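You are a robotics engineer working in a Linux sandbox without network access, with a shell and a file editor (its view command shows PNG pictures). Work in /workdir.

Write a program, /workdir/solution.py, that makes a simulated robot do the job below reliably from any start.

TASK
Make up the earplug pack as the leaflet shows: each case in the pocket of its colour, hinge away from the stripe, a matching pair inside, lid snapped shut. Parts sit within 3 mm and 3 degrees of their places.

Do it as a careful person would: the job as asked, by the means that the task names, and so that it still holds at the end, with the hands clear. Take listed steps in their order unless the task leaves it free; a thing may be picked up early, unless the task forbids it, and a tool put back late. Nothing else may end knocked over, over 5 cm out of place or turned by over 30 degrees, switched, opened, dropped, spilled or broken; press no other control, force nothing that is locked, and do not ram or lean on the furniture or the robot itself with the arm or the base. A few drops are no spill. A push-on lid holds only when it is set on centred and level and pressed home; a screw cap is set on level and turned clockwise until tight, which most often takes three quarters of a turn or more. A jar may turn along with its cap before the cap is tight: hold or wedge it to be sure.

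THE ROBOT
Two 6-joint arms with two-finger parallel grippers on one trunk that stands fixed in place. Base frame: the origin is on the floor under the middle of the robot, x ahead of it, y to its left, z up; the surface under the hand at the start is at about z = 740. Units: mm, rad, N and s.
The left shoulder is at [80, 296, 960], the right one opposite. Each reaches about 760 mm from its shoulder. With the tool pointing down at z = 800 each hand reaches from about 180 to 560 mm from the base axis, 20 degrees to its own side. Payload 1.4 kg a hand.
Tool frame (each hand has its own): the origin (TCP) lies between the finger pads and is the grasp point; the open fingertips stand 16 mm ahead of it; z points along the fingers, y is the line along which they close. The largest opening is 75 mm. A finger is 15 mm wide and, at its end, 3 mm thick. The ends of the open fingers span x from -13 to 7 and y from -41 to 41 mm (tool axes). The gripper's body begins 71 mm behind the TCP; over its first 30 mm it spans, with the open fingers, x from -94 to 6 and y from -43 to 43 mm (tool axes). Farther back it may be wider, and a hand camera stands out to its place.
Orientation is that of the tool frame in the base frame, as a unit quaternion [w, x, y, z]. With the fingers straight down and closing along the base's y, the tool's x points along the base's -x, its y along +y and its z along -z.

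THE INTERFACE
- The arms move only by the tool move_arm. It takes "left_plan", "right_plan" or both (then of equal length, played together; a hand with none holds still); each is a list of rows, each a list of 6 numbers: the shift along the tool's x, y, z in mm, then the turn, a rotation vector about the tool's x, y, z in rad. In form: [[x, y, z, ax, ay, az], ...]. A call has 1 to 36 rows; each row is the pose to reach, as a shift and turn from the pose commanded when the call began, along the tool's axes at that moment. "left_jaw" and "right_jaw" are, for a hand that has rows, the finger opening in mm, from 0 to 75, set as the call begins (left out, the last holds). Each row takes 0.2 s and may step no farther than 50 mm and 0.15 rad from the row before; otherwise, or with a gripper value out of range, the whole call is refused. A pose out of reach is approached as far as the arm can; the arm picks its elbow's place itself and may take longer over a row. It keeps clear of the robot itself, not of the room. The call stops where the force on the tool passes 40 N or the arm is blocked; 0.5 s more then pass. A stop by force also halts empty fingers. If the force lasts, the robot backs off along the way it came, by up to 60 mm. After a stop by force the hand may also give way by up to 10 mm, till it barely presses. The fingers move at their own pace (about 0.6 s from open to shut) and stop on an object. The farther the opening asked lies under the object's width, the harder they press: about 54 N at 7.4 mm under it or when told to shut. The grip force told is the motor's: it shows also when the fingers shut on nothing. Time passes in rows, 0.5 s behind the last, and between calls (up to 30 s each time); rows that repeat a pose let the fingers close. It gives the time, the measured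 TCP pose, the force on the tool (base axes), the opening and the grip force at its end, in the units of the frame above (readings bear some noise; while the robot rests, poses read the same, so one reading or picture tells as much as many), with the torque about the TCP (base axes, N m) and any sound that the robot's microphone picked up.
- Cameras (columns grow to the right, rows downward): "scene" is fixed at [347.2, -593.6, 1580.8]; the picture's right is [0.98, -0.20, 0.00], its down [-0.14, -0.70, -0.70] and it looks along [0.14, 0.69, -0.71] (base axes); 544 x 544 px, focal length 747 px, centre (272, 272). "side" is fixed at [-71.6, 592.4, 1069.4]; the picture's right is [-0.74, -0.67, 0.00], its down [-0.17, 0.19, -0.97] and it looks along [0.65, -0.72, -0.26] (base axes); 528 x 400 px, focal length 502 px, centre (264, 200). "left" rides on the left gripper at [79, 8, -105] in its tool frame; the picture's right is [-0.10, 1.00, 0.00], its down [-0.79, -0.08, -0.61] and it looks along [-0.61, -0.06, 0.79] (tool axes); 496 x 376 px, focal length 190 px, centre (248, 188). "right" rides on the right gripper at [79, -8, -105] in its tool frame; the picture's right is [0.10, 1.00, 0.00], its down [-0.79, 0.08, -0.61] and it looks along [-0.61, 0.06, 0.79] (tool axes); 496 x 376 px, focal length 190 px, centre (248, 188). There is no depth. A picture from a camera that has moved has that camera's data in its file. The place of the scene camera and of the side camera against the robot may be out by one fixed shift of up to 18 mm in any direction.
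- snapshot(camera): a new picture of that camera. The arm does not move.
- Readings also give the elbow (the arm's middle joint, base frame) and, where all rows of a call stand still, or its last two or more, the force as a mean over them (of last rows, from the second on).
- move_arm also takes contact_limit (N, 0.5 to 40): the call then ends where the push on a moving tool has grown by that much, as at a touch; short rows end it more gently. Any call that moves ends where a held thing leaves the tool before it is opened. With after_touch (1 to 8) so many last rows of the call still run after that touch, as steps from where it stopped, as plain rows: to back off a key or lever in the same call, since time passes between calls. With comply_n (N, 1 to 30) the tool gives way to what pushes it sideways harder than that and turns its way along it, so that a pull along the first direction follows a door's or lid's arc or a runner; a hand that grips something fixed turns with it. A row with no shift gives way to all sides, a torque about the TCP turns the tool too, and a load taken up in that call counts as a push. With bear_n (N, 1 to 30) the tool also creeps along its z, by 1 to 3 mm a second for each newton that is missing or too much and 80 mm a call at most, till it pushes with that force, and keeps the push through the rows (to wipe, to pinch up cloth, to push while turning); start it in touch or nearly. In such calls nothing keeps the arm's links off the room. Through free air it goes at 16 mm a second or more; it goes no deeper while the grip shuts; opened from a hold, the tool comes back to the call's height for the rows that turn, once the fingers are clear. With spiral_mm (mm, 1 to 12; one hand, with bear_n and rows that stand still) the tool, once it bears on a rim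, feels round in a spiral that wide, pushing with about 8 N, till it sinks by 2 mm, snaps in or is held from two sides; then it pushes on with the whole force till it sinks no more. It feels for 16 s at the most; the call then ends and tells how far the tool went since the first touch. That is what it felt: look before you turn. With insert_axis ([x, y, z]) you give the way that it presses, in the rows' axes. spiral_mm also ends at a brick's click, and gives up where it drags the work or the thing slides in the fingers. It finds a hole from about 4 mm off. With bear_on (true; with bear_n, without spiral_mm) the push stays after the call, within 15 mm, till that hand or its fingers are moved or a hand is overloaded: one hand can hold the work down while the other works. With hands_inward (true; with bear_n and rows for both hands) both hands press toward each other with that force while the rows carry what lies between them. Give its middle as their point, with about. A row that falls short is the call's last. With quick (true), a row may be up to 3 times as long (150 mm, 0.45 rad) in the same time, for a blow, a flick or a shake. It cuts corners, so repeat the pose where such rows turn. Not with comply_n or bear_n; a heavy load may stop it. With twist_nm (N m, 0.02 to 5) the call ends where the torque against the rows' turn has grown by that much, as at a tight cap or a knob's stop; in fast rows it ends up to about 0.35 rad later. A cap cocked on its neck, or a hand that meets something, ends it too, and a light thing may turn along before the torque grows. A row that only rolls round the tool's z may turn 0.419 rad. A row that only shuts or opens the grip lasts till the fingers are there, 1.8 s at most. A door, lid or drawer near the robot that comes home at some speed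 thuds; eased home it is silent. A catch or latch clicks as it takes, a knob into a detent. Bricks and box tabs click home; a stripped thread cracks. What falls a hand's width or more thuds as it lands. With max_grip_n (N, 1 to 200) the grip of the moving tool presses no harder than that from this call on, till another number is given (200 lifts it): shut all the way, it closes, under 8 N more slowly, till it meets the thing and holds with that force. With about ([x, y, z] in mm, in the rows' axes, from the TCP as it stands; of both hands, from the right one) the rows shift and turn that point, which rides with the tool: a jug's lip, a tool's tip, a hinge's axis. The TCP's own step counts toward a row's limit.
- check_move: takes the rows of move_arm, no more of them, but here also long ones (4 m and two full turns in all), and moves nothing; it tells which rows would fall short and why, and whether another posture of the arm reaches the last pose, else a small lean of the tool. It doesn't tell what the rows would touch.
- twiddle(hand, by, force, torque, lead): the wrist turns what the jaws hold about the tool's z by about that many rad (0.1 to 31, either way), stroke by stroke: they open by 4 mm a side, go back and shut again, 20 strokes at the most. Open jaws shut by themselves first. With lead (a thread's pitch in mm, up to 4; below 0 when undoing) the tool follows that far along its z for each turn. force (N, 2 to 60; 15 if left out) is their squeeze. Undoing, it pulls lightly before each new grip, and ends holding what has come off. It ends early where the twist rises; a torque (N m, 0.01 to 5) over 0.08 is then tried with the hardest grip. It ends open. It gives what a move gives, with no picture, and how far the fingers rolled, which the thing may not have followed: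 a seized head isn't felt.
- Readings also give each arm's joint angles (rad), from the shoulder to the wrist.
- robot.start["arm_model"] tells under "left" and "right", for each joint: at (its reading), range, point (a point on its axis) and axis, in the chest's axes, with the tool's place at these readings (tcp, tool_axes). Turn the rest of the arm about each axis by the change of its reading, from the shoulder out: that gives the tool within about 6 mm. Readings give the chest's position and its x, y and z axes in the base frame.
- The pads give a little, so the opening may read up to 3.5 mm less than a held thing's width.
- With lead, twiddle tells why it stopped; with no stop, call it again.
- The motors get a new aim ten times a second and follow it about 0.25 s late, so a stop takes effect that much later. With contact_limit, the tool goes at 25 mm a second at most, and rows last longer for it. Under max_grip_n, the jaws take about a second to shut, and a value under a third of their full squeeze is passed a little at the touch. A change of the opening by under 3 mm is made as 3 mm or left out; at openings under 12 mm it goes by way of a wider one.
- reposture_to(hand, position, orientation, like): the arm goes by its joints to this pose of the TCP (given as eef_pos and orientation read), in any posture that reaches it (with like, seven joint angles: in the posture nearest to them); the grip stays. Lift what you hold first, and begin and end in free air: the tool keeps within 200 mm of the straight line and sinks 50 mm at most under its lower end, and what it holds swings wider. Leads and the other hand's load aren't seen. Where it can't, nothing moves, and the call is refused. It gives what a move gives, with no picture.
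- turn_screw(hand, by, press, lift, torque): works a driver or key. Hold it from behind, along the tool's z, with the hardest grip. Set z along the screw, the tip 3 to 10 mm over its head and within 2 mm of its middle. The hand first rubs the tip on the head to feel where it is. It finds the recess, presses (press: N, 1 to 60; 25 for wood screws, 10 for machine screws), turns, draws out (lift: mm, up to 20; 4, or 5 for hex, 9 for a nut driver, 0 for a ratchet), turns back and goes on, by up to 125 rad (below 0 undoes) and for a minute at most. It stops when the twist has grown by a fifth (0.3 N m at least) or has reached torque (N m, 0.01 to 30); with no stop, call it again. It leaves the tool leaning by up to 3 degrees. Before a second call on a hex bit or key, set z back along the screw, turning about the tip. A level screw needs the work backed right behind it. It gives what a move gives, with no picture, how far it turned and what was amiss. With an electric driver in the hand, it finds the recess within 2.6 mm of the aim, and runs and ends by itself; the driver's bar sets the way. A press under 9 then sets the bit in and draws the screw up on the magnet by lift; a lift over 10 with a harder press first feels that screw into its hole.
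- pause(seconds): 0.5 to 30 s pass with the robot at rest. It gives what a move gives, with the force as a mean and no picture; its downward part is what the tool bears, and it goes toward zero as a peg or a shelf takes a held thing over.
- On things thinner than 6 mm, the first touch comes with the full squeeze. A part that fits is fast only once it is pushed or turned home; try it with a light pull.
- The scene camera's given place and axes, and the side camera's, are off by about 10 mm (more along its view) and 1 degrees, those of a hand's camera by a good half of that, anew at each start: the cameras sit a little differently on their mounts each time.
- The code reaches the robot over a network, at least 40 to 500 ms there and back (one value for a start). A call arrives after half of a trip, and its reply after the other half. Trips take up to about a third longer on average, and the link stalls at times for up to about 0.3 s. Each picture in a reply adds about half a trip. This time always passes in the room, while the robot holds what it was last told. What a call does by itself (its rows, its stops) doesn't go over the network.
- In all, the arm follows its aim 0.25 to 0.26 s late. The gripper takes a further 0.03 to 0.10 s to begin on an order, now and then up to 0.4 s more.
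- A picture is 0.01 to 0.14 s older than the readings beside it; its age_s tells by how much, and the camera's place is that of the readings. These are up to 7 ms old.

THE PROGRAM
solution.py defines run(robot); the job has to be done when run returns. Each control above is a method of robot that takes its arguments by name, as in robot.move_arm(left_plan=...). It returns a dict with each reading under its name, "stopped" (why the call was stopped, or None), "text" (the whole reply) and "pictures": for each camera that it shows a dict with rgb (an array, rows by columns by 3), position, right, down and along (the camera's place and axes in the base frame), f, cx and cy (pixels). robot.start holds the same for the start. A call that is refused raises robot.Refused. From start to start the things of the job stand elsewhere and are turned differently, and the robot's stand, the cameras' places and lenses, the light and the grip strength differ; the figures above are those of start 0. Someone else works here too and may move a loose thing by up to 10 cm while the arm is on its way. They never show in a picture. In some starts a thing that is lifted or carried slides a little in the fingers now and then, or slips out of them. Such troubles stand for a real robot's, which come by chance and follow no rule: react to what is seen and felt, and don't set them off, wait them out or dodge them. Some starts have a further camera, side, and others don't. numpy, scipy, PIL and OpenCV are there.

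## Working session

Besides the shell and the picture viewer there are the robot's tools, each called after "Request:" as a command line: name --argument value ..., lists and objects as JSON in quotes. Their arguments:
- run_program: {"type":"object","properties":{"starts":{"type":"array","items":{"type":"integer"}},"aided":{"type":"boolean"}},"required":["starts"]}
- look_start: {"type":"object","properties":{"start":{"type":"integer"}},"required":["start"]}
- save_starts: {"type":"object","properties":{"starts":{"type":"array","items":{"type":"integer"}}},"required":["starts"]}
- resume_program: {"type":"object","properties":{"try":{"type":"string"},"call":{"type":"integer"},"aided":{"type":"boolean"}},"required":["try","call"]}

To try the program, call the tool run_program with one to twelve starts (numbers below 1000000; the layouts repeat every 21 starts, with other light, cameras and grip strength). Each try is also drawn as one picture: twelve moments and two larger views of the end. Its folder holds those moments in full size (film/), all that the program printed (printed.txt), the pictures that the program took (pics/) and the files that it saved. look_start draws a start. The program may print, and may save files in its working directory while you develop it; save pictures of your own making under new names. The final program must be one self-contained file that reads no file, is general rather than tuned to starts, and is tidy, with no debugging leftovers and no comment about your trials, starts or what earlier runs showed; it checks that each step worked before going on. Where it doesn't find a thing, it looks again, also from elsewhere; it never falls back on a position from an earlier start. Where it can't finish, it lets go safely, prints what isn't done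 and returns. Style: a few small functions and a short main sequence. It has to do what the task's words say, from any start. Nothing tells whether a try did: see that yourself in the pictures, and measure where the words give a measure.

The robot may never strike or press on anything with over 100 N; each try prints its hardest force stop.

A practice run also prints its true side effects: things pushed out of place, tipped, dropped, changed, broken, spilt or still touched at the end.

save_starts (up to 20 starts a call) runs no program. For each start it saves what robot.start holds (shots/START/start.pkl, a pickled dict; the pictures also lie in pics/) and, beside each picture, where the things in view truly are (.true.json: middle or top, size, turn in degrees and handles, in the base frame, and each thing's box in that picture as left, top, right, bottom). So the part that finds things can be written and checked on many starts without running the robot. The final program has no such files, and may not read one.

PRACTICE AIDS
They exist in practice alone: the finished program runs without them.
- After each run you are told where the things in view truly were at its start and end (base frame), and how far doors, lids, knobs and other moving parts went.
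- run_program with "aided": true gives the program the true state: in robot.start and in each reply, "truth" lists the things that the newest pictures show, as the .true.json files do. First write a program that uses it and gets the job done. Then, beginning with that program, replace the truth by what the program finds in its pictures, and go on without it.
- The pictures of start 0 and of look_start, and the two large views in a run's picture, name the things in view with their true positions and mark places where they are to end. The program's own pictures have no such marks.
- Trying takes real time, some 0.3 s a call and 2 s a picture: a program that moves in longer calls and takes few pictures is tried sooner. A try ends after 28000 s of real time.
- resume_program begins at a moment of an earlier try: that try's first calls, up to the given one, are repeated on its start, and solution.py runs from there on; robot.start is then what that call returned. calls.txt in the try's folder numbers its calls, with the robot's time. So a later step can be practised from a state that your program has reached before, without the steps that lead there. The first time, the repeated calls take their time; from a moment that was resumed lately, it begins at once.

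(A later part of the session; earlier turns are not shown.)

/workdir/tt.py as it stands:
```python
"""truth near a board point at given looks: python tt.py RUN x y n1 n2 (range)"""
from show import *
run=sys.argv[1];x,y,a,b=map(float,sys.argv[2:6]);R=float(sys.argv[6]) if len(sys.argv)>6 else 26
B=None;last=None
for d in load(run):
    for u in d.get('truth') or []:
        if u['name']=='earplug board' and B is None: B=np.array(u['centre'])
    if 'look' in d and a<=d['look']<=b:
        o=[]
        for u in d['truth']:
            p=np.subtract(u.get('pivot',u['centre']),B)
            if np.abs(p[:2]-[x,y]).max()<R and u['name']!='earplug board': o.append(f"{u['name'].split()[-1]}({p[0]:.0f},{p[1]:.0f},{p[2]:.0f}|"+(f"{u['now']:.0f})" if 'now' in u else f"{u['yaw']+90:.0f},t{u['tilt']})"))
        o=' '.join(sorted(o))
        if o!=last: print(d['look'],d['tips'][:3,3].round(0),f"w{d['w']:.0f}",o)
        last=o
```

```bash
cd /workdir && n=$(grep -n "TROUBLE P" runs/044_start5/log.txt | head -1 | cut -d: -f1); sed -n "$((n-48)),$((n+3))p" runs/044_start5/log.txt | cut -c1-150; python tt.py 044_start5 -40 0 440 510 22 | tail -14
```

```text
 482 l 3r (-45.6,9.2,4.5|r0.3 p27.6 y-0.2) dq[0 0 0 0 0 0] miss[0 0 0 0 0 0] w13.6 F[1 0 0] 
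 483 l 7r (-43.1,7.3,12.7|r-0.3 p28.3 y-0.2) dq[  0 -17   0   0   0   0] miss[ 0  1  0 -2  0  0] w13.6 F[1 0 0] 
 484 l 8r (-43.0,8.0,47.5|r-0.2 p28.3 y-0.2) dq[ -1 -62 -35  97   0  -1] miss[ 1  4  4 -9  0  0] w13.6 F[0 1 0] 
PICK left red plug
 485 l 12r (-76.9,155.7,44.8|r0.2 p27.9 y-1.3) dq[-297 -309  532 -276 -134 -290] miss[-4  2 -4 -2 -3  0] w20.6 F[0 1 0] 
 486 look (-76.8,154.5,44.9|r0.1 p27.9 y-1.3) jump[ 0.1 -1.2  0.1] sh 0.77 chi 1.0 tray[-0.2 -0.2] c0.6
       red plug (-71.4,155.9,14.5|r-0.0 p0.0 y0.1) d[ 0.8 -0.1  0. ] lid 147 sh 0.88 ov 0.69 TRUE [-72. 156.  15.] t0 y0
 487 l 8r (-74.7,155.4,15.2|r-0.1 p28.1 y0.1) dq[  -3   86   24 -109    9   20] miss[-1  2 -2  1  1 -1] w20.6 F[-1  2  0] 
 488 look (-74.4,155.8,15.2|r-0.1 p28.0 y0.2) jump[0.2 0.4 0.1] sh 0.73 chi 1.1 tray[-0.2 -0.2] c0.8
 489 l 6r (-74.8,155.9,14.5|r-0.0 p27.9 y0.2) dq[0 4 0 0 0 0] miss[0 2 0 0 0 0] w20.6 F[0 0 1] 
 490 look (-74.7,155.6,14.8|r-0.0 p27.9 y0.2) jump[ 0.1 -0.3  0.3] sh 0.72 chi 1.1 tray[-0.3 -0.3] c0.8
 491 l 6r (-74.8,155.5,14.6|r-0.7 p27.7 y-0.1) dq[ -8   0   0   0 -17  -4] miss[-1  0  0  0  0  1] w20.6 F[-1  1  0] 
 492 look (-75.1,154.5,14.5|r-0.8 p27.6 y-0.3) jump[-0.3 -1.  -0.2] sh 0.73 chi 1.6 tray[-0.5 -0.3] c0.8
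 493 l 6r (-74.7,154.4,15.2|r-0.8 p27.8 y-0.3) dq[0 0 0 0 0 0] miss[0 2 0 0 0 0] w10.6 F[ 2 -1  0] 
SET_DOWN left red plug (-40.0,-9.3,5.5|r0.0 p-0.0 y-0.0)
 494 l 7r (-74.7,154.1,44.4|r-0.8 p27.9 y-0.3) dq[ -1 -79 -33 112   0  -1] miss[-1  0 -4  7  0 -1] w10.6 F[-1  0  1] 
 495 l 13r (-44.7,-9.9,44.6|r-0.2 p27.5 y-0.2) dq[ 330  352 -607  327  150  305] miss[ 0  1 -3  1  5  0] w10.6 F[-2  1  1] 
 496 look (-44.3,-7.9,44.4|r-0.1 p27.5 y-0.1) jump[ 0.5  2.  -0.2] sh 0.86 chi 1.4 tray[-0.6 -0.3] c0.7
       red plug (-40.5,-7.9,44.9|r-0.1 p0.5 y-0.1) d[0.  0.  0.4] lid 147 sh 0.96 ov 0.51 TRUE [-41.  -8.  45.] t1 y0
 497 l 9r (-42.6,-9.7,12.3|r0.1 p27.8 y-0.1) dq[  4  66  32 -99   4   3] miss[ 0  1  6 -5 -3  3] w10.6 F[1 0 0] 
 498 l 7r (-45.1,-7.7,4.8|r0.7 p27.1 y-0.1) dq[ 0 14  0  0  0  0] miss[ 0 -2  0  0  0  0] w10.6 F[0 1 0] 
 499 l 3r (-45.1,-7.7,4.8|r0.7 p27.1 y-0.1) dq[0 0 0 0 0 0] miss[0 0 0 0 0 0] w13.6 F[-1  1  0] 
 500 l 7r (-41.4,-9.8,14.6|r-0.1 p28.0 y-0.1) dq[  0 -17   0   0   0   0] miss[2 4 0 0 2 0] w13.6 F[-2  2 -1] 
 501 l 8r (-41.2,-10.2,47.0|r-0.0 p27.9 y-0.2) dq[ -1 -55 -35  90   0  -1] miss[ -1   0   9 -11   0   1] w13.6 F[ 4 -3  1] 
 502 look (-41.6,-10.4,46.3|r-0.0 p27.8 y-0.1) jump[-0.4 -0.2 -0.6] sh 0.87 chi 0.9 tray[-0.3 -0.3] c0.4
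 503 l 6r (-45.4,9.6,23.8|r0.2 p27.8 y3.1) dq[-26  -6 106 -95  13  26] miss[-1 -3  1 -4 -1 -2] w37.6 F[-1  1 -1] 
 504 look (-45.8,9.2,24.2|r0.2 p27.8 y3.0) jump[-0.4 -0.4  0.4] sh 0.81 chi 0.8 tray[-0.1 -0.2] c0.9
 505 l 7r (-45.3,9.0,11.3|r0.1 p27.9 y3.0) dq[ -2  37  19 -61  -1  -1] miss[ -2  11   7 -21  -1  -1] w37.6 F[-3  1  2] 
 506 look (-44.9,8.6,12.2|r0.1 p28.0 y2.9) jump[ 0.4 -0.4  0.9] sh 0.78 chi 1.1 tray[-0.1 -0.1] c0.7
 507 l 6r (-45.1,7.9,12.4|r0.3 p28.2 y2.8) dq[  0  18   0 -14   4   0] miss[ -4  18   0 -13  -3   0] w37.6 F[-4  2  3] 
 508 look (-44.6,8.5,12.2|r0.3 p28.2 y2.9) jump[ 0.5  0.6 -0.2] sh 0.77 chi 1.0 tray[-0.2 -0. ] c0.8
 509 l 6r (-43.0,9.4,12.1|r0.6 p28.6 y3.1) dq[  0  18   0 -12   3   0] miss[  0  16   2 -10  -6   0] w37.6 F[-3  2  4] 
 510 look (-44.1,8.6,11.9|r0.7 p28.5 y3.0) jump[-1.2 -0.8 -0.2] sh 0.78 chi 1.3 tray[-0.2 -0. ] c0.8
 511 l 6r (-44.8,8.3,11.1|r0.8 p28.5 y2.9) dq[  0  17   0 -10   1   0] miss[ -2  15   0 -10  -1   0] w37.6 F[-4  2  4] 
 512 look (-43.8,8.4,11.9|r0.7 p28.6 y3.0) jump[1.  0.1 0.9] sh 0.76 chi 1.0 tray[-0.2  0.1] c0.5
 513 l 6r (-43.6,7.9,12.1|r0.7 p28.7 y3.0) dq[ 0 17  0 -8  0  0] miss[-1 17  0 -6 -1  0] w37.6 F[0 0 5] 
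 514 look (-43.5,8.3,11.9|r0.8 p28.7 y3.0) jump[ 0.1  0.4 -0.2] sh 0.77 chi 0.9 tray[-0.3  0.1] c0.9
 515 l 6r (-43.1,8.0,12.0|r0.7 p28.8 y3.0) dq[ 0 17  0 -7  0  0] miss[ 0 17  0 -5  0  0] w37.6 F[ 1 -1  4] 
 516 look (-43.2,8.2,11.9|r0.7 p28.8 y3.0) jump[-0.1  0.2 -0.1] sh 0.76 chi 0.8 tray[-0.3  0.1] c0.9
 517 l 6r (-43.0,8.5,12.0|r0.8 p28.8 y3.1) dq[ 0 16  0 -6  0  0] miss[ 0 16  0 -6 -2  0] w37.6 F[0 0 4] 
 518 look (-43.0,8.1,11.9|r0.8 p28.8 y3.0) jump[ 0.  -0.4 -0. ] sh 0.77 chi 0.5 tray[-0.3  0.2] c0.9
 519 l 6r (-42.5,8.8,12.1|r0.9 p28.8 y3.2) dq[ 0 16  0  0  0  9] miss[ 1 15  3 -4 -2  7] w37.6 F[-6  4  2] 
 520 look (-42.7,8.1,12.2|r0.8 p28.8 y3.2) jump[-0.1 -0.6  0.1] sh 0.78 chi 0.9 tray[-0.3  0.2] c0.7
 521 l 6r (-41.7,8.1,12.4|r0.7 p28.8 y3.3) dq[ -5  15   0   0 -15   4] miss[ -3  13   5  -3 -13   2] w37.6 F[-1  2  4] 
 522 look (-42.4,8.1,11.9|r0.9 p28.7 y3.2) jump[-0.7 -0.  -0.5] sh 0.78 chi 1.5 tray[-0.3  0.2] c0.9
 523 l 6r (-42.9,7.1,11.9|r1.0 p28.7 y3.1) dq[ 0 15  0  0 -3  3] miss[-3 13  4 -4 -5  3] w37.6 F[-4  3  3] 
 524 look (-42.3,7.8,12.0|r1.0 p28.7 y3.3) jump[0.6 0.8 0.1] sh 0.77 chi 0.7 tray[-0.4  0.2] c0.7
 525 l 6r (-41.9,6.8,12.3|r1.1 p28.7 y3.2) dq[ 0 16  0  0 -2  0] miss[-2 13  7 -5 -4  0] w37.6 F[-1  2  4] 
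TROUBLE P the left hand doesn't get to its place
 526 l 3r (-41.7,8.5,13.0|r1.5 p28.8 y3.4) dq[0 0 0 0 0 0] miss[ 0  1  1 -5 -8  0] w28.8 F[-3  1  0] 
 527 l 8r (-42.3,9.8,44.4|r1.7 p28.7 y3.4) dq[ -1 -60 -35  95   0  -1] miss[ 1  1 -3 -1  0  1] w28.8 F[ 2 -2  1] 
 528 look (-42.8,10.0,44.0|r1.7 p28.6 y3.4) jump[-0.5  0.2 -0.4] sh 0.85 chi 1.0 tray[-0.3  0.2] c1.0
440 [-52.   2.   6.] w21 plug(-48,0,6|0,t0)
448 [-44.  -1.  20.] w11 plug(-40,-1,21|0,t1)
450 [-48.   2.   9.] w11 plug(-44,2,9|0,t1)
454 [-42.  -2.  45.] w14 plug(-44,2,6|0,t0)
464 [-38. -85.  44.] w11 
479 [-43.   9.  44.] w11 plug(-41,9,46|-1,t0)
486 [-77. 155.  45.] w21 plug(-43,10,6|-1,t0)
496 [-44.  -8.  44.] w11 plug(-41,-8,45|0,t1) plug(-43,10,6|-1,t0)
502 [-42. -10.  46.] w14 plug(-41,-8,6|0,t0)
506 [-45.   9.  12.] w38 plug(-41,-7,6|0,t1)
508 [-45.   9.  12.] w38 plug(-41,-7,6|-1,t3)
510 [-44.   9.  12.] w38 plug(-41,-7,6|-1,t5)
```

```bash
cd /workdir; ls; cat build.sh; wc -l p*.py hooks.py
```

```text
__pycache__
base0.py
base1.py
build.sh
c2.py
cams.pkl
dev.py
e1.py
e10.py
e11.py
e12.py
e13.py
e14.py
e15.py
e16.py
e17.py
e18.py
e19.py
e2.py
e20.py
e21.py
e22.py
e23.py
e3.py
e4.py
e5.py
e6.py
e7.py
e8.py
e9.py
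hooks.py
incase.pkl
kin.py
la.py
lead.py
mont.py
off.py
old
old_p6.py
p1_geom.py
p2_shapes.py
p3_view.py
p4_find.py
p5_arm.py
p6_hand.py
p7_task.py
pic.py
pics
pl.py
runs
shots
show.py
sm.py
solution.py
start0
t1.py
t10.py
t11.py
t12.py
t13.py
t14.py
t15.py
t2.py
t20.py
t21.py
t22.py
t23.py
t24.py
t25.py
t26.py
t27.py
t28.py
t29.py
t3.py
t30.py
t31.py
t32.py
t33.py
t34.py
t35.py
t36.py
t37.py
t38.py
t39.py
t4.py
t40.py
t41.py
t42.py
t43.py
t44.py
t45.py
t46.py
t47.py
t48.py
t49.py
t5.py
t50.py
t51.py
t52.py
t53.py
t54.py
t55.py
t56.py
t57.py
t58.py
t59.py
t6.py
t60.py
t61.py
t62.py
t63.py
t64.py
t7.py
t8.py
t9.py
tt.py
v
v1.py
#!/bin/sh
# ./build.sh [final] : concatenates the parts into solution.py
cd /workdir
cat p1_geom.py p2_shapes.py p3_view.py p4_find.py p5_arm.py p6_hand.py p7_task.py > solution.py
[ "$1" = final ] || cat $1 hooks.py >> solution.py
python -m py_compile solution.py
   63 p1_geom.py
  114 p2_shapes.py
  199 p3_view.py
  219 p4_find.py
  255 p5_arm.py
  223 p6_hand.py
  255 p7_task.py
    6 pic.py
   21 pl.py
  116 hooks.py
 1471 total
```

```bash
cd /workdir; cat p1_geom.py p2*.py
```

```text
"""Makes up the earplug pack: cases into their pockets, a pair of plugs into each, lids shut."""
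from contextlib import suppress
from copy import copy
from dataclasses import dataclass, replace
from itertools import product

import cv2
import numpy as np
from scipy.spatial.transform import Rotation

cv2.setNumThreads(1)

# ---------------------------------------------------------------- poses (4 x 4 matrices, mm)


def turn(vector):
    return Rotation.from_rotvec(vector).as_matrix()


def turn_vector(matrix):
    return Rotation.from_matrix(matrix[:3, :3]).as_rotvec()


def pose(position=(0, 0, 0), axes=np.eye(3)):
    result = np.eye(4)
    result[:3, :3], result[:3, 3] = axes, position
    return result


def step_pose(step):
    """The pose that a shift and a rotation vector lead to."""
    return pose(step[:3], turn(step[3:6]))


def flat_pose(x, y, z, yaw=0.0):
    return pose((x, y, z), turn([0, 0, yaw]))


def inverse(frame):
    return pose(-frame[:3, :3].T @ frame[:3, 3], frame[:3, :3].T)


def apply(frame, points):
    return np.asarray(points, float) @ frame[:3, :3].T + frame[:3, 3]


def shifted(frame, shift):
    return pose(frame[:3, 3] + shift, frame[:3, :3])


def at_height(frame, z):
    return shifted(frame, [0, 0, z - frame[2, 3]])


def yaw_of(frame):
    """The heading of a frame, judged by its y axis."""
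    return np.arctan2(-frame[0, 1], frame[1, 1])


def hand_axes(lean, yaw=0.0, roll=0.0):
    """Fingers down and closing along y, leant outward, rolled about x and turned about z."""
    return turn([0, 0, yaw]) @ turn([roll, 0, 0]) @ turn([0, -lean, 0]) @ np.diag([-1.0, 1, -1])



# ---------------------------------------------------------------- shapes
# The board's frame has its origin in the middle of the board's top, with x towards the leaflet.
# A case has its origin under its middle and its hinge at +x; a plug has its tip at +x.

COLOURS = ("red", "yellow", "green", "blue")
BOARD_HEIGHT, TABLE = 751.0, -11.0
BOARD_HALF = np.array([109.3, 278.9])
TRAY_X, TRAY_HALF, TRAY_TOP = 30.0, np.array([33.25, 114.2]), 7.8
POCKET_X, POCKET_YS, POCKET_FLOOR = 35.0, (82.5, 27.5, -27.5, -82.5), 3.5
STRIPE_X = 5.9
LEAFLET_FOOT, LEAFLET_SLOPE = 135.0, 0.65
STANDS = np.array([(-72.0, side * (60.0 + 48 * k)) for side in (1, -1) for k in range(4)])
STAND_TOP, PLUG_ON_STAND, PLUG_RADIUS = 10.9, 14.5, 5.7
CASE_HALF, CASE_HEIGHT, CASE_FLOOR, LID_DEPTH = 17.5, 10.3, 2.4, 5.7
HINGE = np.array([17.9, 0, CASE_HEIGHT])
LID_OPEN = np.radians(146.8)
ON_LID = pose((CASE_HALF, 0, 0), turn([0, np.radians(36), 0])) @ pose((-CASE_HALF, 0, 0))  # an open case can rock over


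def oblong(half_x, half_y, z, pieces=(1, 1)):
    """The corners of a level rectangle, clockwise from above, with its sides cut into pieces."""
    ends = np.array([(-half_x, -half_y, z), (-half_x, half_y, z), (half_x, half_y, z), (half_x, -half_y, z)])
    return np.vstack([np.linspace(ends[k - 1], ends[k], pieces[(k + 1) % 2], endpoint=False) for k in range(4)])


def rounded_square(half, radius, z):
    angles = np.radians([90 * quarter + 30 * k for quarter in range(4) for k in range(4)])
    centres = (half - radius) * np.repeat([(1, 1), (-1, 1), (-1, -1), (1, -1)], 4, axis=0)
    return np.column_stack([centres + radius * np.column_stack([np.cos(angles), np.sin(angles)]), np.full(16, z)])


def fixture_shape():
    """The board, tray, stripes and plug stands: corners, edges, what lies inside those, stands."""
    loops = [(oblong(*BOARD_HALF, 0, (14, 6)) - [0.4, 0, 0], "wood"),
             (oblong(*TRAY_HALF, TRAY_TOP, (6, 2)) + [TRAY_X, 0, 0], "white")]
    loops += [(oblong(4.97, 16.95, TRAY_TOP + 0.1) + [STRIPE_X, y, 0], "paint") for y in POCKET_YS]
    corners, edges, inside = [], [], []
    for loop, material in loops:
        numbers = len(corners) + np.arange(len(loop))
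        edges += zip(numbers, np.roll(numbers, -1))
        inside += [material] * len(loop)
        corners += list(loop)
    stands = len(corners) + np.arange(8 * len(STANDS)).reshape(-1, 8)
    for x, y in STANDS:
        corners += list(np.vstack([oblong(6.8, 9.3, z) for z in (0, STAND_TOP)]) + [x - 2.6, y, 0])
    return np.array(corners), np.array(edges), np.array(inside), stands


FIXTURE, FIXTURE_EDGES, FIXTURE_INSIDE, STAND_PARTS = fixture_shape()
TRAY_PART = np.unique(FIXTURE_EDGES[FIXTURE_INSIDE != "wood"])

# The coloured core of a case (its rims are nearly clear), then the lines where its light floors end.
CASE_BODY = np.vstack([rounded_square(16.9, 6.4, 1.5), rounded_square(15.6, 4.6, 11.3),
                       [(-17.5, -11, 10.25), (-17.5, 11, 10.25), (16.2, 9, 2), (16.2, -9, 2)]])
CASE_LID = np.vstack([rounded_square(17.1, 6.6, CASE_HEIGHT), rounded_square(17.1, 7.2, CASE_HEIGHT + 4.8),
                      [(-15.85, 9, CASE_HEIGHT + 5.5), (-15.85, -9, CASE_HEIGHT + 5.5)]])
CASE_LINES = np.array([(32, 33), (34, 35), (68, 69)])
PLUG = np.array([(x, radius * np.cos(angle), radius * np.sin(angle)) for angle in np.arange(16) * np.pi / 8
                 for x, radius in ((-12.1, 4.4), (-10.5, 5.9), (-3.5, 5.6), (2.1, 5.3), (9.2, 4.3), (10.9, 2.9))])

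# A finger's outline in the tool's frame: down its outer edge, over the tip and up its far edge.
FINGER = np.array([(6, 15.8, -32), (6, 11.6, -22), (6, 7.4, -12), (6, 5.3, -1), (6, 4.0, 6), (6, 2.8, 13), (6, 1.95, 16),
                   (6, 0, 16), (-5.2, 0, 16), (-10.8, 0, 10), (-17.1, 0, 3), (-22.5, 0, -5), (-37.5, 0, -28)]) + [0, 0.4, 0]
FINGER_ROOT = np.array([(6, 0, -12), (6, 7.8, -12), (-27, 0, -12), (6, 27, -55), (6, 0, -55), (-60, 0, -55)])
PALM = np.array([(x, y, z) for x in (-94, 6) for y in (-65, 65) for z in (-50, -75)])
HAND_CAMERA = np.array([(94, y, z) for y in (-20, 0, 20) for z in (-92, -118)])
FINGERTIP = np.array([6.0, 0, 16])


def both_fingers(corners, opening):
    finger = corners + [0, opening / 2, 0]
    return finger * [1, -1, 1], finger[::-1]


@dataclass(eq=False)
class Thing:
    """A case or a plug, and its pose on the board."""
    kind: str
    colour: str
    pose: np.ndarray
    lid: float = LID_OPEN
    on_lid: bool = False
    lost: bool = False
    placed: bool = False

    def __str__(self):
        return f"{self.colour} {self.kind}"

    def parts(self):
        return [np.arange(96)] if self.kind == "plug" else [np.arange(32), np.arange(36, 68)]

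    def corners(self, lid_change=0.0):
        if self.kind == "plug":
            return PLUG
        corners = np.vstack([CASE_BODY, (CASE_LID - HINGE) @ turn([0, self.lid + lid_change, 0]).T + HINGE])
        return apply(ON_LID, corners) if self.on_lid else corners


class Scene:
    """What is known of the board: its things, its pockets' colours, and how its tray has shifted."""

    def __init__(self):
        self.cases = {colour: Thing("case", colour, pose(), lost=True) for colour in COLOURS}
        self.plugs = {colour: [Thing("plug", colour, pose(), lost=True) for _ in range(2)] for colour in COLOURS}
        self.things = list(self.cases.values()) + sum(self.plugs.values(), [])
        self.pocket_ys, self.tray = {}, pose()

    def known(self, but=None):
        return [thing for thing in self.things if not thing.lost and thing is not but]

    def pocket(self, colour):
        return self.tray @ flat_pose(POCKET_X, self.pocket_ys[colour], POCKET_FLOOR)
```

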